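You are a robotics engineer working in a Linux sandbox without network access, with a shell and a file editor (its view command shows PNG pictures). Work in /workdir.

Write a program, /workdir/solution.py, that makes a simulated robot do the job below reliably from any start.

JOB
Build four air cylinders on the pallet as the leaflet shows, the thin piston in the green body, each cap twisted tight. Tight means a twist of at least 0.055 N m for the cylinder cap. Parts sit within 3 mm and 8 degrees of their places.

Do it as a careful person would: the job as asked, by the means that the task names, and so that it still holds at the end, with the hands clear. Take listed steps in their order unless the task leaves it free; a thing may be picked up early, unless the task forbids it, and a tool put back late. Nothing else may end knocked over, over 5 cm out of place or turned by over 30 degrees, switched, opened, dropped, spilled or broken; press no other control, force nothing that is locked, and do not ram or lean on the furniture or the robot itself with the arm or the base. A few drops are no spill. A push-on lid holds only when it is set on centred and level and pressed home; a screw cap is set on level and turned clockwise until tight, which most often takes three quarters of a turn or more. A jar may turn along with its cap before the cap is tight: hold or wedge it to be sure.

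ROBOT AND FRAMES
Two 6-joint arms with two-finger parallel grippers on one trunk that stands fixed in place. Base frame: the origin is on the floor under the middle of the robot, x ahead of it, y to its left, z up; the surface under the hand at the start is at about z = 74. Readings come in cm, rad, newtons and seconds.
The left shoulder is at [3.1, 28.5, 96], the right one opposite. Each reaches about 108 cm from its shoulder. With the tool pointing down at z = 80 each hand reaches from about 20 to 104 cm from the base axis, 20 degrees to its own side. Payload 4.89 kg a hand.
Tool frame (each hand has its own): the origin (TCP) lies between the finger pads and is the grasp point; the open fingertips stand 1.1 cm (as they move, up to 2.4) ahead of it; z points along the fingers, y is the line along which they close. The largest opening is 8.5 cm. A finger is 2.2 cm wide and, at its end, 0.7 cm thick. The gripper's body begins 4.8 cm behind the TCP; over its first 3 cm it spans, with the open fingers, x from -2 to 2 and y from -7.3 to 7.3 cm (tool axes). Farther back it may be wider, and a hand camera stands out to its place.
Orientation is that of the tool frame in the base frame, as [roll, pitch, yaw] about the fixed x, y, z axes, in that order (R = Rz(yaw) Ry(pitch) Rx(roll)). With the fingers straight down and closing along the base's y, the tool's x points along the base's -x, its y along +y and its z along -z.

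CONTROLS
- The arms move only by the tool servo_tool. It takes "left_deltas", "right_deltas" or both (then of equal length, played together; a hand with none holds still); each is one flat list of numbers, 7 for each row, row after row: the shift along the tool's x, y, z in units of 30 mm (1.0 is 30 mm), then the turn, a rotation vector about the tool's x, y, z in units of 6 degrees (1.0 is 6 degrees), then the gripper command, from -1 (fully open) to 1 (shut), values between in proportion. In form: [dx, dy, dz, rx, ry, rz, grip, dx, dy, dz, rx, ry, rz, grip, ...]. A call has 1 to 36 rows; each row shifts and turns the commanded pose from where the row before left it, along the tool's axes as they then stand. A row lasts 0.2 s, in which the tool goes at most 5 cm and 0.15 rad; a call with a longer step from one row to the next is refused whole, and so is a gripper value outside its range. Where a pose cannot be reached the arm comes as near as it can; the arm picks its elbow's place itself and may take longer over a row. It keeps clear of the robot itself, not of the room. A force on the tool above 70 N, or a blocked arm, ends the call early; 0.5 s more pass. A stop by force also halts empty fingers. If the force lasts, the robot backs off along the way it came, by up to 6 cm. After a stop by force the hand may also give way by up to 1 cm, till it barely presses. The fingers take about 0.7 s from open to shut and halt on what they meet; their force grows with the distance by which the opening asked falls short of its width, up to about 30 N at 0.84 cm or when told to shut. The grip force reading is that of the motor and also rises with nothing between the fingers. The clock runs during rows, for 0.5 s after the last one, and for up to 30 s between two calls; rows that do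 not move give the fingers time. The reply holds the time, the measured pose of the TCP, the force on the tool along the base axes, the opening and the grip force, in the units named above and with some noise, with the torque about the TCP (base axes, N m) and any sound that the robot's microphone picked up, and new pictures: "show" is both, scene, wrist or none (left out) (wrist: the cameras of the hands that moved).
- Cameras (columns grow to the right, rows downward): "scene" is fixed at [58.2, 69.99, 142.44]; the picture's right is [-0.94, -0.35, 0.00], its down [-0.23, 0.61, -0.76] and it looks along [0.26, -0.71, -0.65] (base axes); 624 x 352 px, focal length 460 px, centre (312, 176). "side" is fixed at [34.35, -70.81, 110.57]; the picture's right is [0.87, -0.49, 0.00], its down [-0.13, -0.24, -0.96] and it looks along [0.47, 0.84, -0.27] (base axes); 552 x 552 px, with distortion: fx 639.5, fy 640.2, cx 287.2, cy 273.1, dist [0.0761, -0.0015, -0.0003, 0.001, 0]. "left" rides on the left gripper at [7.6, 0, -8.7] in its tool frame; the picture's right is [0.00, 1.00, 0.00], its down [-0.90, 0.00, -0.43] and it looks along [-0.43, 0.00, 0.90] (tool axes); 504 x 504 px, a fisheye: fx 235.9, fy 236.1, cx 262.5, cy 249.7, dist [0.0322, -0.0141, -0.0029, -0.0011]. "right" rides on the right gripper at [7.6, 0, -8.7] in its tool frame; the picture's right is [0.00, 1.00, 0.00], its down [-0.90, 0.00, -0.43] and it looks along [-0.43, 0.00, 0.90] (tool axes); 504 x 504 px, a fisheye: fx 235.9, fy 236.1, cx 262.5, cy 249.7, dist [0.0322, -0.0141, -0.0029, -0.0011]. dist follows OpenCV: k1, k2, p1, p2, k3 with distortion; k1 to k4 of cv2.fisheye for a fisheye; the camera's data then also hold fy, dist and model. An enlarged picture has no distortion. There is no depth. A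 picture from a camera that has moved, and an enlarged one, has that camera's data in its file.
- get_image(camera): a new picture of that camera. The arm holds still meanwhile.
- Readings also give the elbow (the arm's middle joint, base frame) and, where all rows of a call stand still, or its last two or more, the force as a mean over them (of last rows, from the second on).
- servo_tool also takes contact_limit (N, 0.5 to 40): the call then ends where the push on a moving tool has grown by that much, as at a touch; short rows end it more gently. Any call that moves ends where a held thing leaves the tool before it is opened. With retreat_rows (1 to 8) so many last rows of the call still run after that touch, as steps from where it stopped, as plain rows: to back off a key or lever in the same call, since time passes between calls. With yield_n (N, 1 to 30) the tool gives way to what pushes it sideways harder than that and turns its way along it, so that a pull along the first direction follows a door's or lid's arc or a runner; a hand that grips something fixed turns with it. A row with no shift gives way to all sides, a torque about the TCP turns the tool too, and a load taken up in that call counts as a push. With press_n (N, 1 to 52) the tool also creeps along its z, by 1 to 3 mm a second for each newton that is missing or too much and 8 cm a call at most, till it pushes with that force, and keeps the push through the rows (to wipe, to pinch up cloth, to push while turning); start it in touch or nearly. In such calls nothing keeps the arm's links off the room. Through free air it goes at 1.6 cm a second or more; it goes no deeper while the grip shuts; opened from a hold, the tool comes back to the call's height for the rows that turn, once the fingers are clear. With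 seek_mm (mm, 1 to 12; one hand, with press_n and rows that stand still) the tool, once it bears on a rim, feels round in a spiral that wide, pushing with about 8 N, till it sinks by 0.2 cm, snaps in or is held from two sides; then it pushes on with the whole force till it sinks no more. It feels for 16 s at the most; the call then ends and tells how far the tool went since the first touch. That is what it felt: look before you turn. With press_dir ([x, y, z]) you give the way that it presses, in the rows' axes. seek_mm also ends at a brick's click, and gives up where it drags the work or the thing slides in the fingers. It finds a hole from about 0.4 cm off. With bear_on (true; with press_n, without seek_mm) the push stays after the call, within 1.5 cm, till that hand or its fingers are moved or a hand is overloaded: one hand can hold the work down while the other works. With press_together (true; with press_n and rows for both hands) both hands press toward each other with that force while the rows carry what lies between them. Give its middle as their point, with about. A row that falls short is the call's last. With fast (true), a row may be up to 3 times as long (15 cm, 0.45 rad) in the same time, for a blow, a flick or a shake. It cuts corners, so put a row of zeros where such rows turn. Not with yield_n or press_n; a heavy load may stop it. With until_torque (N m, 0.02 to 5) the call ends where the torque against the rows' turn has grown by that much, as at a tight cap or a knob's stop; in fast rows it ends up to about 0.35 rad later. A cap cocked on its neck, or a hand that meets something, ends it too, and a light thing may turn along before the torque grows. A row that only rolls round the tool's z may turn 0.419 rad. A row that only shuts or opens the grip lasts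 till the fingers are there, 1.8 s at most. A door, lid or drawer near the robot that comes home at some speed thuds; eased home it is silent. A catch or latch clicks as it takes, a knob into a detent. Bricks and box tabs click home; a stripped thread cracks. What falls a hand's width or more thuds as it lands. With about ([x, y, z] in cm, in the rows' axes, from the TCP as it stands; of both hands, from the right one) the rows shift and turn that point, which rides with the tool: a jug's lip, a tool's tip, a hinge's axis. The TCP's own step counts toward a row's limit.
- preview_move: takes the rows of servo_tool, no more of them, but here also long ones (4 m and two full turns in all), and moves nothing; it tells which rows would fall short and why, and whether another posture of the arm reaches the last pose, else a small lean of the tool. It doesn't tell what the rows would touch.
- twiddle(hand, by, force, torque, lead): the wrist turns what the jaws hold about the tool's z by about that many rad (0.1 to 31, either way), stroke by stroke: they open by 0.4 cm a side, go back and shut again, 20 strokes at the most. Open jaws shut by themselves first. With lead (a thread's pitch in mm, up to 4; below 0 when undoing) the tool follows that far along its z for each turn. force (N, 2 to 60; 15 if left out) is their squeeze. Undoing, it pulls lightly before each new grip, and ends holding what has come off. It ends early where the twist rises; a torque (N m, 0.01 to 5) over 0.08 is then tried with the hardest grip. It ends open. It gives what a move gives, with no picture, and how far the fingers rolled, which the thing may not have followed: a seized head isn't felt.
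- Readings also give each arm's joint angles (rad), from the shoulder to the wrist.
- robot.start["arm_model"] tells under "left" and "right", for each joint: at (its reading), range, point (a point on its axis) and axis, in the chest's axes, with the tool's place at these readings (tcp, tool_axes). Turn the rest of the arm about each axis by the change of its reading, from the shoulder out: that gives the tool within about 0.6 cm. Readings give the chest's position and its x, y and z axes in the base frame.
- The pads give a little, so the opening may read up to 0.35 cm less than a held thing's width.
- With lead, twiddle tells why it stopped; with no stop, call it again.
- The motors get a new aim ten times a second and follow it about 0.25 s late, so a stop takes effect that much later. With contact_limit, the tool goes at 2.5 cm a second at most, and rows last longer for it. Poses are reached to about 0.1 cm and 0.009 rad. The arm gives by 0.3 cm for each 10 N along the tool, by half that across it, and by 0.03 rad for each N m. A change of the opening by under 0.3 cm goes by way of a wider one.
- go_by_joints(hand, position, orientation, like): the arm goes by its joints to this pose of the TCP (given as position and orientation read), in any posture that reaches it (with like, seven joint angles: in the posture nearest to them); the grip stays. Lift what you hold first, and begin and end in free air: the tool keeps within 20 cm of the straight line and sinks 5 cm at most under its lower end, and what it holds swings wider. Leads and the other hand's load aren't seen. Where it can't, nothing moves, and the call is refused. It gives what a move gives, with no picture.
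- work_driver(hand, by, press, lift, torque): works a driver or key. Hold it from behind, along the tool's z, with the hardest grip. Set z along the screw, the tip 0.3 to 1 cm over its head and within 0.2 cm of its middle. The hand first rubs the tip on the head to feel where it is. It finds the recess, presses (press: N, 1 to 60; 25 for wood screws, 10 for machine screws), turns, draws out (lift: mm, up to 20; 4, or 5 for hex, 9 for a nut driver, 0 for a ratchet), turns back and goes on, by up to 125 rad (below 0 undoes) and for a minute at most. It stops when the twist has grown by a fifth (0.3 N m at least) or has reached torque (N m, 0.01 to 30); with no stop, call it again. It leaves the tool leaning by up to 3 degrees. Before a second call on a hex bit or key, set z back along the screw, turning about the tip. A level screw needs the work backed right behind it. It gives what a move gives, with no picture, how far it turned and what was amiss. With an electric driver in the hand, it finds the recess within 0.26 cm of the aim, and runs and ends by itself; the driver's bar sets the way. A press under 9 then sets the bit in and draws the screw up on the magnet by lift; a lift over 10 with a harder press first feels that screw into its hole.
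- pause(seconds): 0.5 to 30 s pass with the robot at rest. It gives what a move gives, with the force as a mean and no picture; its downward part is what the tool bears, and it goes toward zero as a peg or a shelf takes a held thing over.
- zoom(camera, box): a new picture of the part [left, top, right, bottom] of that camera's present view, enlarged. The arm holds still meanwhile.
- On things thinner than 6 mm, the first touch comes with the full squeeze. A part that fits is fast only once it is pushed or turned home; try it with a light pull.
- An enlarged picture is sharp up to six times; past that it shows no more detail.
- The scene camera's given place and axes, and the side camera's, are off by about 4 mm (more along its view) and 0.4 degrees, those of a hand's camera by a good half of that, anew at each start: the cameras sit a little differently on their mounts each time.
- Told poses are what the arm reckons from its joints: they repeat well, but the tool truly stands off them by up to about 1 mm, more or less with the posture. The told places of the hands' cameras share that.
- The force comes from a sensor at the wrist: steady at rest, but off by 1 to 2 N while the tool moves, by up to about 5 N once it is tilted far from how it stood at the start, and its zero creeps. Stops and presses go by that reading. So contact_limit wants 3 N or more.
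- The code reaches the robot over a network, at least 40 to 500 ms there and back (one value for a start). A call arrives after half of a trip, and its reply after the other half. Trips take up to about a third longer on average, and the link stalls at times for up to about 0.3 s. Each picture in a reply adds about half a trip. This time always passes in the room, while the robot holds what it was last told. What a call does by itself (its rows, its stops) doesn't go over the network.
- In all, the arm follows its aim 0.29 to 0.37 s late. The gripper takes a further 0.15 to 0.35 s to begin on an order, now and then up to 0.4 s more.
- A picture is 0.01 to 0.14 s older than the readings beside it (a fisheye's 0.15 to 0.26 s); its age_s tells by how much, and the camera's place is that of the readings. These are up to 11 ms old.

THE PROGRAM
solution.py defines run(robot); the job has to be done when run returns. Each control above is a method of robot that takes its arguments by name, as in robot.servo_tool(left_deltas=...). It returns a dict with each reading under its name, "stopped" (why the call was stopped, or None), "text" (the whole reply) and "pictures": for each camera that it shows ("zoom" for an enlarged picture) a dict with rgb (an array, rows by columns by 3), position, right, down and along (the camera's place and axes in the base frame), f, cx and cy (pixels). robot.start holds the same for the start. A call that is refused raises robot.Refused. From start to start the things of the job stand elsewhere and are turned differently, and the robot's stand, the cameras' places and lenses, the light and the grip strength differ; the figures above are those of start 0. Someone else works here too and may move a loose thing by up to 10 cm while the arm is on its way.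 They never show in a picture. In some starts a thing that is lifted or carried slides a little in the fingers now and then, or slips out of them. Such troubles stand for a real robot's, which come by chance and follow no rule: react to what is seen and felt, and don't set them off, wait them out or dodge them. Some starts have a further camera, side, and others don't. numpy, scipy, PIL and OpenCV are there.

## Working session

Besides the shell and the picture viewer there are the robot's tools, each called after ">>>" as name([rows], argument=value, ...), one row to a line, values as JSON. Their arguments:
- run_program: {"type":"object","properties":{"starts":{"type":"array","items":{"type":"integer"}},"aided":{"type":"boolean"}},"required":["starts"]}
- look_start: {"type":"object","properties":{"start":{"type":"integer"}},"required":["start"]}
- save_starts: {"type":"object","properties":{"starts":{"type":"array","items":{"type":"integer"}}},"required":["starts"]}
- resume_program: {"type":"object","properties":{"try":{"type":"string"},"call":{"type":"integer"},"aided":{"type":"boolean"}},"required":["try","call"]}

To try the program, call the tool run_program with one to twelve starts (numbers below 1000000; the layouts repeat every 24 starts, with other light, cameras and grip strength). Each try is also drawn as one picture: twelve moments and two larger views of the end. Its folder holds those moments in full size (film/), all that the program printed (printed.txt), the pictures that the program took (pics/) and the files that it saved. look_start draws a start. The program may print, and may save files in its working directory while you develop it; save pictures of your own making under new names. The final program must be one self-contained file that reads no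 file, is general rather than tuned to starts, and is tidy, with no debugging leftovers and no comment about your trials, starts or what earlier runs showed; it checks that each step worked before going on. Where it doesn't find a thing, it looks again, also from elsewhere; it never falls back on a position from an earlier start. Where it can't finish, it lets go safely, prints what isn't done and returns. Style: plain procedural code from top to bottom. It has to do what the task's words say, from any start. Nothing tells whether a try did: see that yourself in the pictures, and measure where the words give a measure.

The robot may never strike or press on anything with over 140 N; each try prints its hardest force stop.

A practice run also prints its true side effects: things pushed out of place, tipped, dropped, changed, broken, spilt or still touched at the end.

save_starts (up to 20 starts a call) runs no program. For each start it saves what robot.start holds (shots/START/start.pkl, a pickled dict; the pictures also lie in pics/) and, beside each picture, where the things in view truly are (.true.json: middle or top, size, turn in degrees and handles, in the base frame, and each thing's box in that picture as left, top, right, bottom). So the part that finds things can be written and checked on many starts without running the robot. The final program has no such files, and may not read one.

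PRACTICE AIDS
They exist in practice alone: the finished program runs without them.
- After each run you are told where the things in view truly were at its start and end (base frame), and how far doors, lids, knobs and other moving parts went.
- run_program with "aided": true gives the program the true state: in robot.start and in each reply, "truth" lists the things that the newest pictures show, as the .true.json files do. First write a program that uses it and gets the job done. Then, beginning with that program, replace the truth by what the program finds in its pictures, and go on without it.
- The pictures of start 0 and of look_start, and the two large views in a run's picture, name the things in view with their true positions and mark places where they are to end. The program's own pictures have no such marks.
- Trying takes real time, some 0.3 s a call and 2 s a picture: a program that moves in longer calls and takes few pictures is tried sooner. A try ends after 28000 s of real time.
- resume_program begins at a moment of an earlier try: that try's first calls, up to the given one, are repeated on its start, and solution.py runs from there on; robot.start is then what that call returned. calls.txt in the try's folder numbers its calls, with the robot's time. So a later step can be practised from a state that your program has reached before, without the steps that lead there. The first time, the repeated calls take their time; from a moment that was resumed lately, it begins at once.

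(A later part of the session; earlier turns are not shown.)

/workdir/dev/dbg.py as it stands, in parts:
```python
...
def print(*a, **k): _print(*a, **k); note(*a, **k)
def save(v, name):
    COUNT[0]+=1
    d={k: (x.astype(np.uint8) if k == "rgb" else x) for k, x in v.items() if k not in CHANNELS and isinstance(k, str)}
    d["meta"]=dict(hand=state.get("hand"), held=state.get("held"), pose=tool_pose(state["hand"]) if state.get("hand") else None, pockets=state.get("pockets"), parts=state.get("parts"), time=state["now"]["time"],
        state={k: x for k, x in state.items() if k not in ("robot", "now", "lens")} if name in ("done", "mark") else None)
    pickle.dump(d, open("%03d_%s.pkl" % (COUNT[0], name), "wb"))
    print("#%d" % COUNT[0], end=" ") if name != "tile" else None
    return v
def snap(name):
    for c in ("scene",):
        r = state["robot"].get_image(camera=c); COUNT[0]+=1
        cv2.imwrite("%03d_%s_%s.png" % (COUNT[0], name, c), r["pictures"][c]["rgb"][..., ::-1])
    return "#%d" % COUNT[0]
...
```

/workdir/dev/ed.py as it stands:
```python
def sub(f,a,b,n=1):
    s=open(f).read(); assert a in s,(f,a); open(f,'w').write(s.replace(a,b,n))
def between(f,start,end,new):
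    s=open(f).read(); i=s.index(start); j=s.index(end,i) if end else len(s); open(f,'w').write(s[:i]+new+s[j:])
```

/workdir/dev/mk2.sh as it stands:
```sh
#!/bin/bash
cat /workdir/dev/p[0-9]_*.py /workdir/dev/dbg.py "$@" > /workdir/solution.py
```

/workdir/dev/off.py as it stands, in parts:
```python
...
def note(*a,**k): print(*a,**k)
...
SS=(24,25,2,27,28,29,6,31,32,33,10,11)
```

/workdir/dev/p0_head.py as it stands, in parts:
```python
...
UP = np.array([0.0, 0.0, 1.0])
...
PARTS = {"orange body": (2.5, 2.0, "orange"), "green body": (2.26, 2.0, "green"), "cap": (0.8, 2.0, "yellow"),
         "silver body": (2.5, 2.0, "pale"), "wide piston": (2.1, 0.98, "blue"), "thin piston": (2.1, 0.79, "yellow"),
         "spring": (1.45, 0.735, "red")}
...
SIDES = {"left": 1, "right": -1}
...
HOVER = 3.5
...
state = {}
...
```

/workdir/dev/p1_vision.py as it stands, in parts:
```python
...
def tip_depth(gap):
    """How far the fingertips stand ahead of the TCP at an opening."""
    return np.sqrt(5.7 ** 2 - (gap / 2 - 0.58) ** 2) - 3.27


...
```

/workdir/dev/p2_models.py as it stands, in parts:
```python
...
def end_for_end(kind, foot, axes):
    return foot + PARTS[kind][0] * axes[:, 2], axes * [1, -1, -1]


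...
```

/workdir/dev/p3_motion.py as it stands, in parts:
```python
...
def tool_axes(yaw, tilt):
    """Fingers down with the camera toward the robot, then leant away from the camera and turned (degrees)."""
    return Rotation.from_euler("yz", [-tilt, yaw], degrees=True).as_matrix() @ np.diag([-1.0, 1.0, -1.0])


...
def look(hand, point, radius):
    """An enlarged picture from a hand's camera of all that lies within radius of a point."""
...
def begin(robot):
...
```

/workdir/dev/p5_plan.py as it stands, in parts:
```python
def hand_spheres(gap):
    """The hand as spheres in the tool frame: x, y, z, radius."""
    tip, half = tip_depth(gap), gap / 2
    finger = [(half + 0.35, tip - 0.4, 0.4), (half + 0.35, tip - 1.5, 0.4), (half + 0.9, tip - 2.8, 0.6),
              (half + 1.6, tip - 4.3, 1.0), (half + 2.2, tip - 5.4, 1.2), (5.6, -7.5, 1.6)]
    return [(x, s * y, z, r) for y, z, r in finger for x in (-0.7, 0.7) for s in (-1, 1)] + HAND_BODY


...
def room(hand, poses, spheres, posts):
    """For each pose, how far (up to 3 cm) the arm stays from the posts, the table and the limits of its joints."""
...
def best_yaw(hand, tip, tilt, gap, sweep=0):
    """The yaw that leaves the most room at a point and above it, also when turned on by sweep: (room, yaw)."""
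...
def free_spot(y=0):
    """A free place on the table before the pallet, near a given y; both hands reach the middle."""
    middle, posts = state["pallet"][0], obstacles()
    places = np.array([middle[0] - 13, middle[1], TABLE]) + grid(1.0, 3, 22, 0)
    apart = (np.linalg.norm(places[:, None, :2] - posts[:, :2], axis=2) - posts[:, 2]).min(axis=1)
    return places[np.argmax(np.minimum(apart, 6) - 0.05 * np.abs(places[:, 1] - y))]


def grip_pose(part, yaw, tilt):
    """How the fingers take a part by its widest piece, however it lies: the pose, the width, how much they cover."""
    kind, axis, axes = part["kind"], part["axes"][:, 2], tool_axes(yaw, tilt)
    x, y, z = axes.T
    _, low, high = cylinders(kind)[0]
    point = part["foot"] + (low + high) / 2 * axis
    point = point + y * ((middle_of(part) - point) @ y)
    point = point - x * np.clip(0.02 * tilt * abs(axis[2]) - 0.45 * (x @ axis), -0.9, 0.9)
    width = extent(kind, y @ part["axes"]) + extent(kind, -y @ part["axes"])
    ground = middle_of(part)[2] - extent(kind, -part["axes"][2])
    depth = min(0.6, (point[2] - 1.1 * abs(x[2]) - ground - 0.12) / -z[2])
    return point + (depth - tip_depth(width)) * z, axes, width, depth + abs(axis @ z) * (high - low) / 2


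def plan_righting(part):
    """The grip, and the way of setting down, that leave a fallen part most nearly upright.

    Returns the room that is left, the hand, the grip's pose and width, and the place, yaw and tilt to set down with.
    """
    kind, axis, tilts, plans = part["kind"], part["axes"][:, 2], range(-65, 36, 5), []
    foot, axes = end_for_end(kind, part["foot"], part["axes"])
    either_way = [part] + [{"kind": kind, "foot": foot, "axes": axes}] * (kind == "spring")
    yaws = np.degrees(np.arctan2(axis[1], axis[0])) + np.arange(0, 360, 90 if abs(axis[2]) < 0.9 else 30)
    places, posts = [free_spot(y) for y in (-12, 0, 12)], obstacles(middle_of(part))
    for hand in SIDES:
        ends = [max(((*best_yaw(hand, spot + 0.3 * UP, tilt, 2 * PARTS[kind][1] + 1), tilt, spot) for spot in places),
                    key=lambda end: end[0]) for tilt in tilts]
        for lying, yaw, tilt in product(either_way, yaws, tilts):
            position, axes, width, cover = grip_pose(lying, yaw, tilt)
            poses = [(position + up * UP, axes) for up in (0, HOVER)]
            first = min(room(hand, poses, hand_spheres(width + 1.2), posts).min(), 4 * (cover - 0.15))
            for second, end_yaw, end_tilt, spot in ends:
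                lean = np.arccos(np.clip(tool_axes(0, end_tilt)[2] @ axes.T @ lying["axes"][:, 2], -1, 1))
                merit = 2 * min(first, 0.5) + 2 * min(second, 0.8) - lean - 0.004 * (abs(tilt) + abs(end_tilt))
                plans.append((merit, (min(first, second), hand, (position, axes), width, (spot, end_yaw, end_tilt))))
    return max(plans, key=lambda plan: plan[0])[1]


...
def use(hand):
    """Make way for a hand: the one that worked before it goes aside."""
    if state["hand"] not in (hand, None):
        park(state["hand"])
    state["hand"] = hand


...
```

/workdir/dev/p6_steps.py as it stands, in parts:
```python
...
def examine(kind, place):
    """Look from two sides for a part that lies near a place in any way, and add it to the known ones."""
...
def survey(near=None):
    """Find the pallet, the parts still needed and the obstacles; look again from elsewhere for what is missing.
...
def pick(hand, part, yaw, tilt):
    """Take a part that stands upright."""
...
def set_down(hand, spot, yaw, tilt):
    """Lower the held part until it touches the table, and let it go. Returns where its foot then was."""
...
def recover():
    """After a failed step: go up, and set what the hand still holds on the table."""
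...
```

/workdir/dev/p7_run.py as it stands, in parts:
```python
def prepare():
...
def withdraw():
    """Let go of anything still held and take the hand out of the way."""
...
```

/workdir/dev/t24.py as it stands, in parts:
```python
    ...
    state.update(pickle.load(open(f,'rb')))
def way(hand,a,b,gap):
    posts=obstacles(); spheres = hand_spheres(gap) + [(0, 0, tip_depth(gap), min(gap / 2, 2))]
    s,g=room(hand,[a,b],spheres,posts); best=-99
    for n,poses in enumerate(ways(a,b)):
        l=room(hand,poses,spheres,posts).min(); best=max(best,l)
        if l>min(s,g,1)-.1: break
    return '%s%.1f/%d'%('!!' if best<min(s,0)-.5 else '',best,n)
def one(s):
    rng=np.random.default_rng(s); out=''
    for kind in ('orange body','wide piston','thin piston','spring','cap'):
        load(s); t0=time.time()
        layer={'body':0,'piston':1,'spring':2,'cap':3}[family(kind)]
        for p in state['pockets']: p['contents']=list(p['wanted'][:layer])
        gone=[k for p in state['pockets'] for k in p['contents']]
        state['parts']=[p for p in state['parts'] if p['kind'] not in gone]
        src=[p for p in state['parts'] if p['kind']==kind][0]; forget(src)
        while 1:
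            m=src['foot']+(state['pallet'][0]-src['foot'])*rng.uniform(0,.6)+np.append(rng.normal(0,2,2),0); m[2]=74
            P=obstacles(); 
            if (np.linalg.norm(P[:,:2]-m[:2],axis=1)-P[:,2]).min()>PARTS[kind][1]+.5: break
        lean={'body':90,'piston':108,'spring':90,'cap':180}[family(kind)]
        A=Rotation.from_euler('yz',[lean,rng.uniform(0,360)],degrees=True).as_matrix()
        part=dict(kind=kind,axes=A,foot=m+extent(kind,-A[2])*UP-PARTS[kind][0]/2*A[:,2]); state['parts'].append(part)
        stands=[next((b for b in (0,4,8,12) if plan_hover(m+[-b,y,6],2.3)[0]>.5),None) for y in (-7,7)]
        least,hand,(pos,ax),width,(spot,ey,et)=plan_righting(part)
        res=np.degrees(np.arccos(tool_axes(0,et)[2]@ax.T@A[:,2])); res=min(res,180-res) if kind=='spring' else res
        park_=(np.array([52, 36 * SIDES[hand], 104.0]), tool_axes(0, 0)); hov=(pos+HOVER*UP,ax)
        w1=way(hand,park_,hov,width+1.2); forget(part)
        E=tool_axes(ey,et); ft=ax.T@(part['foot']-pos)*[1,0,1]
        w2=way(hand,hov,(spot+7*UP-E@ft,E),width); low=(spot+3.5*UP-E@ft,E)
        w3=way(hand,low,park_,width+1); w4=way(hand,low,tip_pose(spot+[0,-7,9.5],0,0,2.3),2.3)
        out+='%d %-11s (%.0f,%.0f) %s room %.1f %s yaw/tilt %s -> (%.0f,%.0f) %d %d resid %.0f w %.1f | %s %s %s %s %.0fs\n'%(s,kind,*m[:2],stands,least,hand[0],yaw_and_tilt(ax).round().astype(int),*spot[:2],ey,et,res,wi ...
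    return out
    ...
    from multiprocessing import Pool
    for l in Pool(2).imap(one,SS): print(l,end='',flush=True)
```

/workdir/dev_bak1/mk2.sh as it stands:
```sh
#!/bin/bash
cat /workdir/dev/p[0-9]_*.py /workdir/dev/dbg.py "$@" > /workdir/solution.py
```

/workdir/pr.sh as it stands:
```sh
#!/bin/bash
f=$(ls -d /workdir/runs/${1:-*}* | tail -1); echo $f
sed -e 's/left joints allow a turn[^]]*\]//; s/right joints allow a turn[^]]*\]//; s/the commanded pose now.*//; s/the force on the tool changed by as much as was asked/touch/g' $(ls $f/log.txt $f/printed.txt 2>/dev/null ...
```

```bash
cd /workdir/dev; cat > x.py <<'E'
from ed import *
sub('p5_plan.py','''[(0, 0, tip_depth(gap), min(gap / 2, 2))]''','''[(0, 0, tip_depth(gap), gap / 2)] * bool(state["held"])''')
sub('p5_plan.py','0.02 * tilt * abs(axis[2])','0.04 * tilt * abs(axis[2])')
sub('p5_plan.py','''            poses = [(position + up * UP, axes) for up in (0, HOVER)]
            first = min(room(hand, poses, hand_spheres(width + 1.2), posts).min(), 4 * (cover - 0.15))
''','''            if cover < 0.12:
                continue
            first = room(hand, [(position + up * UP, axes) for up in (0, HOVER)], hand_spheres(width + 1.2), posts).min()
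''')
sub('p5_plan.py','''                merit = 2 * min(first, 0.5) + 2 * min(second, 0.8) - lean - 0.004 * (abs(tilt) + abs(end_tilt))
''','''                merit = 2 * (min(first, 0.4) + min(second, 0.8) + min(cover, 0.42)) - lean - 0.004 * (abs(tilt) + abs(end_tilt))
''')
sub('t24.py','np.arccos(tool_axes(0,et)[2]@ax.T@A[:,2])','np.arccos(np.clip(tool_axes(0,et)[2]@ax.T@A[:,2],-1,1))')
sub('t24.py','def way(hand,a,b,gap):','def way(hand,a,b,gap,held=0):')
sub('t24.py','min(gap / 2, 2))]','min(gap / 2, 2))]*held')
sub('t24.py',',E),width);',',E),width,1);')
sub('t24.py','imap(one,SS)','imap(one,SS[:4])')
E
python x.py; OMP_NUM_THREADS=1 python t24.py; cat > e19.py <<'E'
def topple(kind, t0, t1, spots_):
    part=max((p for p in state['parts'] if p['kind']==kind and p['axes'][2,2]>.99),key=lambda p:-p['foot'][0])
    plans=[(*best_yaw(h,s+.3*UP,t1,5.2),h,best_yaw(h,part['foot']+UP,t0,2*PARTS[kind][1]+1.2),s) for h in SIDES for s in spots_]
    least,yaw,h,(l0,y0),spot=max(plans,key=lambda p:min(p[0],p[3][0]))
    note('TOPPLE',kind,part['foot'],spot,least,yaw,h,l0,y0)
    if min(least,l0)<0: return
    use(h); pick(h,part,y0,t0); return examine(kind,set_down(h,spot,yaw,t1))
def attempt(f,*a):
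    try: return f(*a)
    except Trouble as t: print('TROUBLE',t, snap('tr')); recover()
def run(robot):
    begin(robot); prepare()
    A=state['pallet'][0][1]>6
    p,R=state['pallet']
    todo=(('wide piston',25,-65,0),('spring',20,-65,0),('silver body',20,-65,0),('cap',35,-70,0)) if A else (('thin piston',25,-65,0),('spring',20,-65,1),('green body',20,-65,0),('wide piston',25,-65,0))
    for kind,t0,t1,pal in todo:
        q=attempt(topple,kind,t0,t1,[p+R@[-3.5,0,0]] if pal else [free_spot(y) for y in (-12,0,12)])
        if q and kind=='green body':
            q['foot'],q['axes']=end_for_end(kind,q['foot'],q['axes']); attempt(stand_up,q)
    save(look(state['hand'],p,7),'mark'); snap('mid')
    survey(p)
    for part in [q for q in state['parts'] if q['axes'][2,2]<.99]:
        for _ in range(3):
            if part and part['axes'][2,2]<.99: part=attempt(stand_up,part)
    withdraw()
E
./mk2.sh e19.py; grep -n "solution\|cat" mk2.sh
```

```text
24 orange body (87,20) [0, 0] room 0.9 l yaw/tilt [135  15] -> (70,0) -105 -60 resid 15 w 4.0 | 0.9/1 1.2/13 3.0/0 3.0/4 3s
24 wide piston (74,1) [0, 0] room 0.6 l yaw/tilt [-104  -65] -> (70,7) 0 35 resid 8 w 2.0 | 1.2/3 1.1/3 3.0/0 3.0/0 3s
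24 thin piston (95,25) [0, 0] room 0.9 l yaw/tilt [-69  20] -> (70,8) -100 -65 resid 23 w 1.6 | 1.1/0 1.1/0 3.0/0 1.1/0 3s
24 spring      (75,11) [0, 0] room 1.2 l yaw/tilt [-65  15] -> (70,16) -105 -65 resid 10 w 1.5 | 2.4/0 3.0/0 3.0/0 3.0/0 3s
24 cap         (80,-13) [0, 0] room 1.0 l yaw/tilt [-58  35] -> (73,-6) -115 -65 resid 80 w 4.0 | 3.0/0 0.9/15 0.9/15 0.9/15 4s
25 orange body (76,29) [0, 0] room 0.6 l yaw/tilt [-48  20] -> (75,-1) -110 -65 resid 5 w 4.0 | 0.9/0 1.8/0 1.8/0 1.8/4 3s
25 wide piston (88,33) [0, 0] room 1.1 l yaw/tilt [103  25] -> (75,-1) -110 -65 resid 18 w 2.0 | 1.9/0 1.5/12 1.5/0 1.5/4 3s
25 thin piston (78,12) [0, 0] room -0.1 l yaw/tilt [-127  -30] -> (75,-1) -110 -65 resid 73 w 1.6 | 0.6/0 1.8/0 1.8/0 1.8/4 3s
25 spring      (87,-5) [0, 0] room 0.8 l yaw/tilt [-80  15] -> (73,0) -105 -65 resid 10 w 1.5 | 2.1/0 1.0/1 1.1/0 1.1/4 3s
25 cap         (77,22) [0, 0] room 1.0 l yaw/tilt [ 3 35] -> (73,0) -105 -65 resid 80 w 4.0 | 2.1/0 1.0/0 1.0/0 1.0/4 4s
2 orange body (70,30) [0, 0] room 1.0 l yaw/tilt [ 33 -55] -> (65,-8) 15 35 resid 0 w 4.0 | 0.5/0 3.0/0 3.0/0 2.9/0 3s
2 wide piston (81,31) [0, 0] room 1.0 l yaw/tilt [-160   10] -> (65,25) -90 -65 resid 33 w 2.0 | 1.9/0 3.0/0 3.0/0 3.0/0 3s
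2 thin piston (71,23) [0, 0] room 0.4 l yaw/tilt [-126  -30] -> (65,25) -90 -65 resid 73 w 1.6 | 1.0/0 3.0/0 3.0/0 3.0/0 3s
2 spring      (71,6) [0, 0] room 1.0 l yaw/tilt [48 15] -> (68,20) -120 -60 resid 15 w 1.5 | 2.3/0 3.0/0 3.0/0 3.0/0 3s
2 cap         (78,-2) [0, 4] room 1.0 l yaw/tilt [81 35] -> (65,4) 80 -65 resid 80 w 4.0 | 1.0/3 1.7/3 2.7/0 2.7/0 4s
27 orange body (74,30) [0, 0] room 1.0 l yaw/tilt [160  25] -> (68,-10) -120 -65 resid 0 w 4.0 | 0.8/0 1.9/12 1.9/0 1.9/4 3s
27 wide piston (67,-5) [0, 0] room 0.7 r yaw/tilt [147  35] -> (68,-12) -120 -60 resid 13 w 2.0 | 1.9/0 3.0/8 2.6/0 2.6/0 3s
27 thin piston (71,32) [0, 0] room 0.5 l yaw/tilt [-83   5] -> (68,-10) -120 -65 resid 38 w 1.6 | 0.5/0 0.6/0 1.9/0 1.9/4 3s
27 spring      (75,10) [0, 0] room 0.9 l yaw/tilt [-38  15] -> (68,-12) 70 -65 resid 10 w 1.5 | 1.4/0 2.6/0 2.6/0 1.5/0 3s
27 cap         (74,-7) [0, 0] room 0.9 l yaw/tilt [-54  35] -> (68,-13) 70 -65 resid 80 w 4.0 | 2.7/0 1.8/0 2.6/0 0.9/0 3s
2:cat /workdir/dev/p[0-9]_*.py /workdir/dev/dbg.py "$@" > /workdir/solution.py
```

>>> run_program(starts=[73,77], aided=true)

```text
start 73: the program ran to its end; ended at 415 s after 150 calls; force stops 0; side effects: none; picture: runs/028_start73/film.png
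truly, at the start (base frame, cm): assembly pallet middle [85.7, 10.6, 76.0], turned -3.0 degrees; wide-bore cylinder body middle [75.2, 32.5, 75.2], turned -64.0 degrees; wide piston middle [85.9, 31.2, 75.0], turned -42.0 degrees; coil spring middle [67.6, 13.2, 74.7], turned 140.0 degrees; narrow-bore cylinder body middle [93.5, 33.9, 75.1], turned 77.0 degrees; thin piston middle [63.6, 14.1, 75.0], turned -126.0 degrees; coil spring middle [91.7, -10.4, 74.7], turned 96.0 degrees; wide-bore cylinder body middle [81.6, 24.6, 75.2], turned 54.0 degrees; wide piston middle [65.1, 3.0, 75.0], turned 25.0 degrees; coil spring middle [68.5, 25.6, 74.7], turned 67.0 degrees; wide-bore cylinder body middle [67.1, 35.1, 75.2], turned -53.0 degrees; wide piston middle [73.3, 5.9, 75.0], turned 46.0 degrees; coil spring middle [83.5, -11.1, 74.7], turned 8.0 degrees; cylinder cap middle [73.6, 25.6, 74.4], turned 82.0 degrees; cylinder cap middle [70.2, -7.0, 74.4], turned -175.0 degrees; cylinder cap middle [88.2, -17.9, 74.4], turned -131.0 degrees
truly, at the end (base frame, cm): assembly pallet middle [85.7, 10.6, 76.0], turned -3.0 degrees; wide-bore cylinder body middle [75.2, 32.5, 75.2], turned -64.0 degrees; wide piston middle [85.9, 31.2, 75.0], turned -42.0 degrees; coil spring middle [74.5, -9.2, 74.7], turned 135.0 degrees; narrow-bore cylinder body middle [93.5, 33.9, 75.1], turned 77.0 degrees; thin piston middle [63.6, 14.1, 75.0], turned -126.0 degrees; coil spring middle [91.7, -10.4, 74.7], turned 96.0 degrees; wide-bore cylinder body middle [74.7, 17.6, 75.2], turned 168.0 degrees; wide piston middle [69.0, 10.8, 75.0], turned 116.0 degrees; coil spring middle [68.5, 25.6, 74.7], turned 67.0 degrees; wide-bore cylinder body middle [67.1, 35.1, 75.2],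 turned -53.0 degrees; wide piston middle [73.3, 5.9, 75.0], turned 46.0 degrees; coil spring middle [83.5, -11.1, 74.7], turned 8.0 degrees; cylinder cap middle [73.6, 25.6, 74.4], turned 82.0 degrees; cylinder cap middle [70.2, -7.0, 74.4], turned -175.0 degrees; cylinder cap middle [88.2, -17.9, 74.4], turned -131.0 degrees
#9 #10 #11 #12 #13 #14 #15 #16 #17 #18 #19 #20 #21 #31 #32 #33 #34 #35 #36 #37 #38 #39 #40

start 77: the program ran to its end; ended at 520 s after 204 calls; force stops 0; side effects: none; picture: runs/028_start77/film.png
truly, at the start (base frame, cm): assembly pallet middle [80.9, 2.9, 76.0], turned 5.0 degrees; wide-bore cylinder body middle [70.4, 19.1, 75.2], turned -63.0 degrees; wide piston middle [80.8, 16.1, 75.0], turned 73.0 degrees; coil spring middle [68.1, -23.4, 74.7], turned 111.0 degrees; narrow-bore cylinder body middle [62.2, 26.2, 75.1], turned -82.0 degrees; thin piston middle [77.6, -12.1, 75.0], turned -112.0 degrees; coil spring middle [69.6, 13.2, 74.7], turned -32.0 degrees; wide-bore cylinder body middle [75.2, 31.0, 75.2], turned 93.0 degrees; wide piston middle [84.4, 26.9, 75.0], turned -3.0 degrees; coil spring middle [60.0, 3.8, 74.7], turned 152.0 degrees; wide-bore cylinder body middle [77.4, 23.6, 75.2], turned 131.0 degrees; wide piston middle [66.0, 33.0, 75.0], turned -137.0 degrees; coil spring middle [71.2, -9.0, 74.7], turned 157.0 degrees; cylinder cap middle [61.8, -11.2, 74.4], turned 119.0 degrees; cylinder cap middle [96.8, -24.2, 74.4], turned 53.0 degrees; cylinder cap middle [63.4, 19.9, 74.4], turned -171.0 degrees
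truly, at the end (base frame, cm): assembly pallet middle [80.9, 2.9, 76.0], turned 5.0 degrees; wide-bore cylinder body middle [70.4, 19.1, 75.2], turned -63.0 degrees; wide piston middle [80.8, 16.1, 75.0], turned 73.0 degrees; coil spring middle [68.1, -23.4, 74.7], turned 111.0 degrees; narrow-bore cylinder body middle [68.9, -16.2, 75.1], turned -93.0 degrees; thin piston middle [81.4, -8.4, 75.0], turned -114.0 degrees; coil spring middle [69.6, 13.2, 74.7], turned -32.0 degrees; wide-bore cylinder body middle [75.2, 31.0, 75.2], turned 93.0 degrees; wide piston middle [84.4, 26.9, 75.0], turned -3.0 degrees; coil spring middle [64.9, 8.1, 74.7], turned -73.0 degrees; wide-bore cylinder body middle [77.4, 23.6, 75.2], turned 131.0 degrees; wide piston middle [65.8, -4.1, 75.0], turned -153.0 degrees; coil spring middle [71.2, -9.0, 74.7], turned 157.0 degrees; cylinder cap middle [61.8, -11.2, 74.4], turned 119.0 degrees; cylinder cap middle [96.8, -24.2, 74.4], turned 53.0 degrees; cylinder cap middle [63.4, 19.9, 74.4], turned -171.0 degrees
#9 TROUBLE the thin piston is not where it was #10
#11 #12 #13 #14 #15 #16 #17 #18 #19 #20 #21 #22 #23 #24 #25 #35 #36 #37 #38 #39 #40 #41 #42 #43 #44 #45 #46 #47 #48 #49 #50
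```

```bash
cd /workdir
./pr.sh 028_start73 190 | grep -v "^hover\|see "; ./pr.sh 028_start77 190 | grep -v "^hover\|see "
```

```text
/workdir/runs/028_start73
calib left [-0.282  0.208  0.262] 0.9839743589743589
calib right [-0.239 -0.053  0.116] 0.9775641025641025
overview (38, 14, -10, -32) 0
pallet [85.54  10.554 78.04 ] 0.96
parts oran(75,33) oran(67,35) gree(93,34) cap(70,-7) cap(74,26) cap(88,-18) cap(74,-18) silv(81,25) wide(86,31) wide(73,6) wide(65,3) thin(63,14) spri(83,-11) spri(68,26) spri(92,-10) spri(6
TOPPLE wide piston [64.874  2.964 74.   ] [74.54  -0.446 74.   ] 1.0098681100171802 -110 left 1.5 0
  gap 0.76 0.77 25.8
  travel left [73.2 -4.1 81.6] 7 [0.8 3.  0.8]
  set down [74.476 -0.508 75.419] 0.76
  travel left [74.5 -7.5 85.9] 7 [1.2 0.9 3. ]
#11 #12 EXAMINE wide piston [74.5 -0.5 74. ] [73.57 -2.02 74.68] [-0.25 -0.92 -0.3 ] 0.89 0
TOPPLE spring [67.489 13.302 74.   ] [ 75.54  -11.446  74.   ] 0.9773532828874207 120 right 1.5 0
  gap 1.48 1.47 23.3
  set down [ 75.68  -11.373  75.426] 1.48
#15 #16 EXAMINE spring [ 75.7 -11.4  74. ] [74.51 -9.21 74.77] [0.01 0.01 1.  ] 0.62 0
TOPPLE silver body [81.455 24.595 74.   ] [70.54  12.554 74.   ] 0.3538261391198261 -90 left 1.5 -70
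  gap 4.0 4.0 22.5
  set down [70.548 12.567 75.967] 3.96
  end contrast 0.02#19 #20 EXAMINE silver body [70.5 12.6 74. ] [70.15 11.15 76.01] [-0.   -1.    0.01] 0.97 0
TOPPLE cap [70.059 -6.945 74.   ] [74.54  17.554 74.   ] -1.4419317036052934 -100 left 1.5 0
#21 overview (38, 14, -10, -32) 0
pallet [85.579 10.567 78.04 ] 0.96
parts oran(75,33) oran(67,35) gree(93,34) cap(70,-7) cap(73,26) cap(88,-18) cap(74,-18) wide(86,31) wide(73,6) thin(63,14) spri(83,-11) spri(75,-9) spri(68,26) spri(92,-10)
  end contrast 0.04#31 #32 EXAMINE silver body [88.  5. 78.] [89.37  4.39 76.95] [ 0.99 -0.07  0.12] 0.36 0
  end contrast 0.22#33 #34 EXAMINE silver body [70.8  9.9 74. ] [70.15 11.15 76.05] [ 0.   -1.   -0.01] 1.00 0
#35 #36 EXAMINE wide piston [73.6 -1.6 74. ] [73.56 -2.01 74.71] [-0.23 -0.91 -0.35] 0.92 0
RIGHT silver body [70.1 11.2 76. ] room 0.7 left [-90. -55.] width 4.00 (array([74.579, 17.567, 74.   ]), np.int64(35), 35) t 308.3
  gap 3.96 3.9999999999999982 23.9
  set down [74.672 17.595 74.02 ] 3.96
  end contrast 0.43#37 #38 EXAMINE silver body [74.7 17.6 74. ] [74.65 17.64 75.22] [0. 0. 1.] 1.00 0
RIGHT wide piston [73.6 -2.  74.7] room 0.9 left [76. 35.] width 1.96 (array([69.579, 11.567, 74.   ]), np.int64(-120), -65) t 359.8
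  gap 1.92 1.959999999999999 22.0
  travel left [68.6  9.9 82. ] 8 [2.5 3.  2.5]
  set down [69.597 11.601 75.003] 1.92
#39 #40 EXAMINE wide piston [69.6 11.6 74. ] [68.98 10.87 75.11] [-0.02  0.01  1.  ] 0.77 0
/workdir/runs/028_start77
calib left [-0.124 -0.075 -0.112] 0.9647435897435898
calib right [ 0.167  0.126 -0.088] 0.9935897435897436
overview (38, 14, -10, -32) 0
pallet [80.844  2.897 78.04 ] 0.94
parts oran(77,23) oran(70,19) gree(62,26) cap(63,20) cap(83,-20) cap(62,-11) cap(97,-24) silv(75,31) wide(84,27) wide(81,16) wide(66,33) thin(78,-12) spri(60,4) spri(71,-9) spri(68,-23) spri
TOPPLE thin piston [ 77.621 -12.036  74.   ] [66.844  6.897 74.   ] 1.0098681100171802 -90 left 1.5 0
TROUBLE the thin piston is not where it was #10
TOPPLE spring [59.998  3.897 74.   ] [77.359  2.567 78.04 ] 1.5 -110 left 1.5 0
  gap 1.47 1.47 24.3
  travel left [76.2 -0.5 85.9] 3 [1.6 3.  1.6]
  set down [77.296  2.552 79.234] 1.47
  travel left [77.3 -4.4 85.9] 4 [1.5 1.7 3. ]
#13 #14 EXAMINE spring [77.3  2.6 74. ] [77.05  1.72 78.79] [ 0.33  0.94 -0.  ] 0.83 0
TOPPLE green body [62.11  26.043 74.   ] [64.844  7.897 74.   ] 1.0098681100171802 -80 left 1.4945005353142902 -35
  gap 3.99 4.0 24.9
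  travel left [65.4  4.6 81.7] 15 [0.7 2.8 1.2]
  set down [64.796  7.903 75.941] 3.99
  travel left [64.8  0.9 85.9] 15 [0.8 1.4 3. ]
  end contrast 0.01#17 #18 EXAMINE green body [64.8  7.9 74. ] [64.98  6.75 75.95] [ 0.18 -0.98  0.  ] 1.00 0
RIGHT green body [65.   6.7 76. ] room 1.2 right [100. -55.] width 4.00 (array([ 68.844, -15.103,  74.   ]), np.int64(0), 35) t 155.5
  gap 3.99 4.000000000000003 26.9
  travel right [ 67.9 -15.1  83.7] 15 [0.5 1.2 3. ]
  set down [ 68.918 -15.026  74.024] 3.99
  end contrast 0.01#19 #20 EXAMINE green body [ 68.9 -15.   74. ] [ 68.92 -14.99  75.2 ] [ 0.  0. -1.] 0.93 0
TOPPLE wide piston [65.917 32.812 74.   ] [64.844  7.897 74.   ] 1.0098681100171802 -80 left 1.5 75
  gap 0.75 0.77 30.1
  travel left [65.5  4.1 81.5] 15 [0.2 3.  0.8]
  set down [64.845  7.897 75.419] 0.75
  travel left [64.8  0.9 85.9] 15 [0.  0.7 3. ]
#23 #24 EXAMINE wide piston [64.8  7.9 74. ] [65.11  6.03 74.64] [ 0.19 -0.91 -0.36] 0.98 0
#25 overview (38, 14, -10, -32) 0
pallet [80.846  2.933 78.04 ] 0.91
parts oran(77,24) oran(70,19) cap(63,20) cap(83,-20) cap(62,-11) cap(97,-24) silv(75,31) wide(81,16) wide(84,27) spri(71,-9) spri(68,-23) spri(70,13)
  end contrast 0.01#35 #36 EXAMINE green body [ 68.9 -15.   74. ] [ 68.93 -15.03  75.18] [ 0.01 -0.   -1.  ] 0.93 0
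#37 #38 EXAMINE wide piston [64.9  6.4 74. ] [65.22  6.1  74.68] [ 0.19 -0.92 -0.35] 0.97 0
#39 #40 EXAMINE thin piston [81.4 -8.2 74. ] [81.39 -8.34 75.09] [-0.01 -0.    1.  ] 1.00 0
#41 #42 EXAMINE spring [77.1  1.9 78. ] [77.12  1.79 78.9 ] [0.33 0.94 0.  ] 0.82 0
RIGHT green body [ 68.9 -15.   75.2] room 1.0 right [174.  35.] width 4.00 (array([65.846, -4.067, 74.   ]), np.int64(110), -65) t 324.6
  gap 3.99 3.9999999999999982 27.9
  set down [65.931 -4.07  75.957] 3.99
  end contrast 0.04#43 #44 EXAMINE green body [65.9 -4.1 74. ] [66.81 -5.67 76.02] [ 0.34 -0.94  0.01] 0.88 0
RIGHT green body [66.8 -5.7 76. ] room 1.5 right [110.  30.] width 4.00 (array([ 68.846, -16.067,  74.   ]), np.int64(-25), -60) t 371.2
  gap 3.99 4.000000000000002 26.6
  set down [ 68.858 -16.142  73.993] 3.99
  end contrast 0.58#45 #46 EXAMINE green body [ 68.9 -16.1  74. ] [ 68.85 -16.12  75.18] [-0.01 -0.01  1.  ] 0.91 0
RIGHT wide piston [65.2  6.1 74.7] room 0.9 left [102.  35.] width 1.96 (array([65.846, -4.067, 74.   ]), np.int64(-120), -65) t 415.8
  gap 1.92 1.9600000000000013 25.0
  travel left [64.9 -5.8 82.2] 12 [3. 3. 3.]
  set down [65.864 -4.119 74.797] 1.92
  travel left [ 65.9 -11.1  85.9] 4 [3. 3. 3.]
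#47 #48 EXAMINE wide piston [65.9 -4.1 74. ] [65.73 -4.17 75.02] [-0.01  0.01  1.  ] 0.81 0
RIGHT spring [77.1  1.8 78.9] room 1.2 left [-109.   15.] width 1.47 (array([64.846,  7.933, 74.   ]), np.int64(-105), -65) t 473.2
  gap 1.47 1.4699999999999998 29.7
  set down [64.841  8.008 74.146] 1.47
#49 #50 EXAMINE spring [64.8  8.  74. ] [64.81  8.11 74.67] [ 0.02 -0.    1.  ] 0.63 0
```

```bash
cd /workdir; dev/mk2.sh; python -c "import ast;ast.parse(open('solution.py').read())"
```

```text
(no output)
```

>>> run_program(starts=[29,30,34,35])

```text
start 29: the program ran to its end; ended at 882 s after 426 calls; force stops 0; side effects: none; picture: runs/029_start29/film.png
truly, at the start (base frame, cm): assembly pallet middle [80.9, 2.9, 76.0], turned 5.0 degrees; wide-bore cylinder body middle [70.4, 19.1, 75.2], turned -63.0 degrees; wide piston middle [80.8, 16.1, 75.0], turned 73.0 degrees; coil spring middle [68.1, -23.4, 74.7], turned 111.0 degrees; narrow-bore cylinder body middle [62.2, 26.2, 75.1], turned -82.0 degrees; thin piston middle [77.6, -12.1, 75.0], turned -112.0 degrees; coil spring middle [69.6, 13.2, 74.7], turned -32.0 degrees; wide-bore cylinder body middle [75.2, 31.0, 75.2], turned 93.0 degrees; wide piston middle [84.4, 26.9, 75.0], turned -3.0 degrees; coil spring middle [60.0, 3.8, 74.7], turned 152.0 degrees; wide-bore cylinder body middle [77.4, 23.6, 75.2], turned 131.0 degrees; wide piston middle [66.0, 33.0, 75.0], turned -137.0 degrees; coil spring middle [71.2, -9.0, 74.7], turned 157.0 degrees; cylinder cap middle [61.8, -11.2, 74.4], turned 119.0 degrees; cylinder cap middle [96.8, -24.2, 74.4], turned 53.0 degrees; cylinder cap middle [63.4, 19.9, 74.4], turned -171.0 degrees
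truly, at the end (base frame, cm): assembly pallet middle [81.0, 2.9, 76.0], turned 5.0 degrees; wide-bore cylinder body middle [78.1, -3.1, 78.7], turned -112.0 degrees; wide piston middle [78.1, -3.1, 78.8], turned 58.0 degrees; coil spring middle [78.2, -3.1, 78.9], turned 116.0 degrees; narrow-bore cylinder body middle [77.2, 8.3, 78.6], turned -106.0 degrees; thin piston middle [77.2, 8.4, 78.8], turned -155.0 degrees; coil spring middle [83.7, 8.9, 78.9], turned -83.0 degrees; wide-bore cylinder body middle [84.7, -2.6, 78.7], turned 4.0 degrees; wide piston middle [84.8, -2.6, 78.8], turned -50.0 degrees; coil spring middle [77.2, 8.2, 78.9], turned 100.0 degrees; wide-bore cylinder body middle [83.7, 8.9, 78.7], turned 83.0 degrees; wide piston middle [83.7, 8.9, 78.8], turned 118.0 degrees; coil spring middle [84.7, -2.6, 78.9], turned 108.0 degrees; cylinder cap middle [77.2, 8.3, 79.7], turned 45.0 degrees; cylinder cap middle [78.1, -3.1, 80.0], turned 29.0 degrees; cylinder cap middle [83.7, 8.9, 80.0], turned 115.0 degrees
#9 #10 #11 #12 #13 #14 #15 #16 #17 #18 #19 #20 #21 #22 #23 #24 #25 #26 #27 #28 #29 #30 #31 #32 #33 #34 #35 #36 #37 #38 #39 #40 #41 #42 #43 #44 #45 #46 #47 #48 #49 #50 #51 #52 #53 #54 #55 #56 #57 #58 #59 #60 #61 #62 #63 #64 #65 #66 #67 #68 #69 #70 #71 #72 #73 #74 #75 #76 #77 #78 #79 #80 #81 #82 #83 #84 #85 #86 #87 #88 #89 #90 #91 #92 #93 #94 #95 #96 Cylinder 1 (orange body): done.
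Cylinder 2 (silver body): done.
Cylinder 3 (green body): done.
Cylinder 4 (orange body): done.

start 30: the program ran to its end; ended at 781 s after 424 calls; force stops 0; side effects: none; picture: runs/029_start30/film.png
truly, at the start (base frame, cm): assembly pallet middle [84.3, 17.1, 76.0], turned -4.0 degrees; wide-bore cylinder body middle [67.8, 16.4, 75.2], turned -62.0 degrees; wide piston middle [70.7, 29.0, 75.0], turned 85.0 degrees; coil spring middle [67.0, 8.4, 74.7], turned 40.0 degrees; narrow-bore cylinder body middle [84.5, 43.0, 75.1], turned 98.0 degrees; thin piston middle [86.2, 29.0, 75.0], turned -109.0 degrees; coil spring middle [90.9, -11.7, 74.7], turned -78.0 degrees; wide-bore cylinder body middle [76.7, 35.7, 75.2], turned 77.0 degrees; wide piston middle [102.0, 34.4, 75.0], turned -71.0 degrees; coil spring middle [74.1, 10.8, 74.7], turned -65.0 degrees; wide-bore cylinder body middle [72.9, 45.1, 75.2], turned 25.0 degrees; wide piston middle [71.7, -3.0, 75.0], turned 163.0 degrees; coil spring middle [73.8, 21.9, 74.7], turned 93.0 degrees; cylinder cap middle [72.6, 2.7, 74.4], turned 93.0 degrees; cylinder cap middle [77.4, -4.8, 74.4], turned 130.0 degrees; cylinder cap middle [83.2, 3.5, 74.4], turned -37.0 degrees
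truly, at the end (base frame, cm): assembly pallet middle [84.4, 17.0, 76.0], turned -4.0 degrees; wide-bore cylinder body middle [80.7, 11.5, 78.7], turned -112.0 degrees; wide piston middle [80.6, 11.5, 78.8], turned 30.0 degrees; coil spring middle [80.6, 11.5, 78.9], turned -13.0 degrees; narrow-bore cylinder body middle [81.5, 23.0, 78.6], turned 49.0 degrees; thin piston middle [81.4, 23.1, 78.8], turned 129.0 degrees; coil spring middle [87.3, 11.1, 78.9], turned -57.0 degrees; wide-bore cylinder body middle [87.3, 11.1, 78.7], turned 28.0 degrees; wide piston middle [88.1, 22.5, 78.8], turned -49.0 degrees; coil spring middle [88.1, 22.5, 78.9], turned -109.0 degrees; wide-bore cylinder body middle [88.0, 22.5, 78.7], turned -23.0 degrees; wide piston middle [87.3, 11.1, 78.8], turned 115.0 degrees; coil spring middle [81.4, 23.1, 78.9], turned 47.0 degrees; cylinder cap middle [88.0, 22.5, 80.0], turned 19.0 degrees; cylinder cap middle [80.7, 11.5, 80.0], turned 56.0 degrees; cylinder cap middle [81.5, 23.0, 79.7], turned -176.0 degrees
#9 #10 #11 #12 #13 #14 #15 #16 #17 #18 #19 #20 #21 #22 #23 #24 #25 #26 #27 #28 #29 #30 #31 #32 #33 #34 #35 #36 #37 #38 #39 #40 #41 #42 #43 #44 #45 #46 #47 #48 #49 #50 #51 #52 #53 #54 #55 #56 #57 #58 #59 #60 #61 #62 #63 #64 #65 #66 #67 #68 #69 #70 #71 #72 #73 #74 #75 #76 #77 #78 #79 #80 #81 #82 #83 #84 #85 #86 #87 #88 #89 #90 #91 #92 #93 #94 #95 #96 Cylinder 1 (orange body): done.
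Cylinder 2 (silver body): done.
Cylinder 3 (green body): done.
Cylinder 4 (orange body): done.

start 34: the program ran to its end; ended at 1108 s after 501 calls; force stops 0; side effects: none; picture: runs/029_start34/film.png
truly, at the start (base frame, cm): assembly pallet middle [91.4, 9.0, 76.0], turned 179.0 degrees; wide-bore cylinder body middle [75.5, 2.6, 75.2], turned 130.0 degrees; wide piston middle [75.4, -3.6, 75.0], turned 167.0 degrees; coil spring middle [80.3, 18.8, 74.7], turned -126.0 degrees; narrow-bore cylinder body middle [90.3, 26.3, 75.1], turned -17.0 degrees; thin piston middle [73.1, 12.9, 75.0], turned 173.0 degrees; coil spring middle [103.4, -22.5, 74.7], turned 56.0 degrees; wide-bore cylinder body middle [79.2, 30.5, 75.2], turned 8.0 degrees; wide piston middle [95.1, 32.3, 75.0], turned 166.0 degrees; coil spring middle [85.3, 20.5, 74.7], turned 13.0 degrees; wide-bore cylinder body middle [103.7, 29.6, 75.2], turned 55.0 degrees; wide piston middle [88.7, -6.0, 75.0], turned -39.0 degrees; coil spring middle [75.9, -22.2, 74.7], turned -137.0 degrees; cylinder cap middle [79.1, -16.0, 74.4], turned 46.0 degrees; cylinder cap middle [69.5, -12.0, 74.4], turned 19.0 degrees; cylinder cap middle [86.5, -12.3, 74.4], turned -35.0 degrees
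truly, at the end (base frame, cm): assembly pallet middle [91.6, 9.0, 76.0], turned 178.0 degrees; wide-bore cylinder body middle [88.0, 3.4, 78.7], turned 80.0 degrees; wide piston middle [95.0, 14.7, 78.8], turned 45.0 degrees; coil spring middle [95.0, 14.8, 78.9], turned 129.0 degrees; narrow-bore cylinder body middle [94.6, 3.1, 78.6], turned -104.0 degrees; thin piston middle [94.7, 3.1, 78.8], turned 127.0 degrees; coil spring middle [94.7, 3.1, 78.9], turned -19.0 degrees; wide-bore cylinder body middle [88.4, 14.8, 78.7], turned -76.0 degrees; wide piston middle [88.4, 14.8, 78.8], turned 58.0 degrees; coil spring middle [88.5, 14.8, 78.9], turned 27.0 degrees; wide-bore cylinder body middle [95.0, 14.6, 78.7], turned -27.0 degrees; wide piston middle [88.1, 3.4, 78.8], turned -77.0 degrees; coil spring middle [88.1, 3.5, 78.9], turned 179.0 degrees; cylinder cap middle [88.0, 3.4, 80.0], turned -8.0 degrees; cylinder cap middle [88.4, 14.8, 80.0], turned -57.0 degrees; cylinder cap middle [95.0, 14.6, 80.0], turned -152.0 degrees
#9 #10 #11 #12 #13 #14 #15 #16 #17 #18 #19 #20 #21 #22 #23 #24 #25 #26 #27 #28 #29 #30 #31 #32 #33 #34 Trouble: the wide piston is not where it was.
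#44 #45 #46 #47 #48 #49 #50 #51 #52 #53 #54 #55 #56 #57 #58 #59 #60 #61 #62 #63 #64 #65 #66 #67 #68 #69 #70 #71 #72 #73 #74 #75 #76 #77 #78 #79 #80 #81 #82 #83 #84 #85 #86 #87 #88 #89 #90 #91 #92 #93 #94 #95 Trouble: the cap did not come tight.
#105 #106 #107 #108 #109 #110 #111 #112 #113 #114 #115 #116 #117 #118 #119 #120 Cylinder 1 (orange body): done.
Cylinder 2 (silver body): done.
Cylinder 3 (green body): done.
Cylinder 4 (orange body): done.

start 35: the program ran to its end; ended at 750 s after 429 calls; force stops 0; side effects: none; picture: runs/029_start35/film.png
truly, at the start (base frame, cm): assembly pallet middle [90.7, 4.2, 76.0], turned -2.0 degrees; wide-bore cylinder body middle [87.0, 17.9, 75.2], turned -68.0 degrees; wide piston middle [80.3, 11.0, 75.0], turned -88.0 degrees; coil spring middle [80.1, -13.7, 74.7], turned -55.0 degrees; narrow-bore cylinder body middle [94.8, 30.1, 75.1], turned 45.0 degrees; thin piston middle [76.9, -6.1, 75.0], turned 60.0 degrees; coil spring middle [90.1, -28.9, 74.7], turned 15.0 degrees; wide-bore cylinder body middle [74.4, 18.6, 75.2], turned -35.0 degrees; wide piston middle [81.2, -2.3, 75.0], turned -160.0 degrees; coil spring middle [72.3, 5.2, 74.7], turned 32.0 degrees; wide-bore cylinder body middle [76.9, 28.5, 75.2], turned -56.0 degrees; wide piston middle [93.9, 19.3, 75.0], turned 10.0 degrees; coil spring middle [78.0, -24.1, 74.7], turned -166.0 degrees; cylinder cap middle [71.3, -11.2, 74.4], turned -72.0 degrees; cylinder cap middle [87.3, -23.0, 74.4], turned 14.0 degrees; cylinder cap middle [87.2, -9.4, 74.4], turned 154.0 degrees
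truly, at the end (base frame, cm): assembly pallet middle [90.9, 4.3, 76.0], turned -3.0 degrees; wide-bore cylinder body middle [87.3, -1.3, 78.7], turned -68.0 degrees; wide piston middle [87.2, -1.2, 78.8], turned -134.0 degrees; coil spring middle [94.5, 9.8, 78.9], turned -114.0 degrees; narrow-bore cylinder body middle [87.8, 10.2, 78.6], turned 21.0 degrees; thin piston middle [87.7, 10.2, 78.8], turned 22.0 degrees; coil spring middle [93.9, -1.8, 78.9], turned 55.0 degrees; wide-bore cylinder body middle [93.9, -1.7, 78.7], turned -100.0 degrees; wide piston middle [94.0, -1.8, 78.8], turned 158.0 degrees; coil spring middle [87.8, 10.1, 78.9], turned -15.0 degrees; wide-bore cylinder body middle [94.4, 9.9, 78.7], turned -104.0 degrees; wide piston middle [94.4, 9.9, 78.8], turned -71.0 degrees; coil spring middle [87.2, -1.2, 78.9], turned -173.0 degrees; cylinder cap middle [87.3, -1.3, 80.0], turned -147.0 degrees; cylinder cap middle [93.9, -1.7, 80.0], turned -46.0 degrees; cylinder cap middle [94.4, 9.9, 80.0], turned 150.0 degrees
#9 #10 #11 #12 #13 #14 #15 #16 #17 #18 #19 #20 #21 #22 #23 #24 #25 #26 #27 #28 #29 #30 #31 #32 #33 #34 #35 #36 #37 #38 #39 #40 #41 #42 #43 #44 #45 #46 #47 #48 #49 #50 #51 #52 #53 #54 #55 #56 #57 #58 #59 #60 #61 #62 #63 #64 #65 #66 #67 #68 #69 #70 #71 #72 #73 #74 #75 #76 #77 #78 #79 #80 #81 #82 #83 #84 #85 #86 #87 #88 #89 #90 #91 #92 #93 #94 #95 #96 Cylinder 1 (orange body): done.
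Cylinder 2 (silver body): done.
Cylinder 3 (green body): done.
Cylinder 4 (orange body): done.
```

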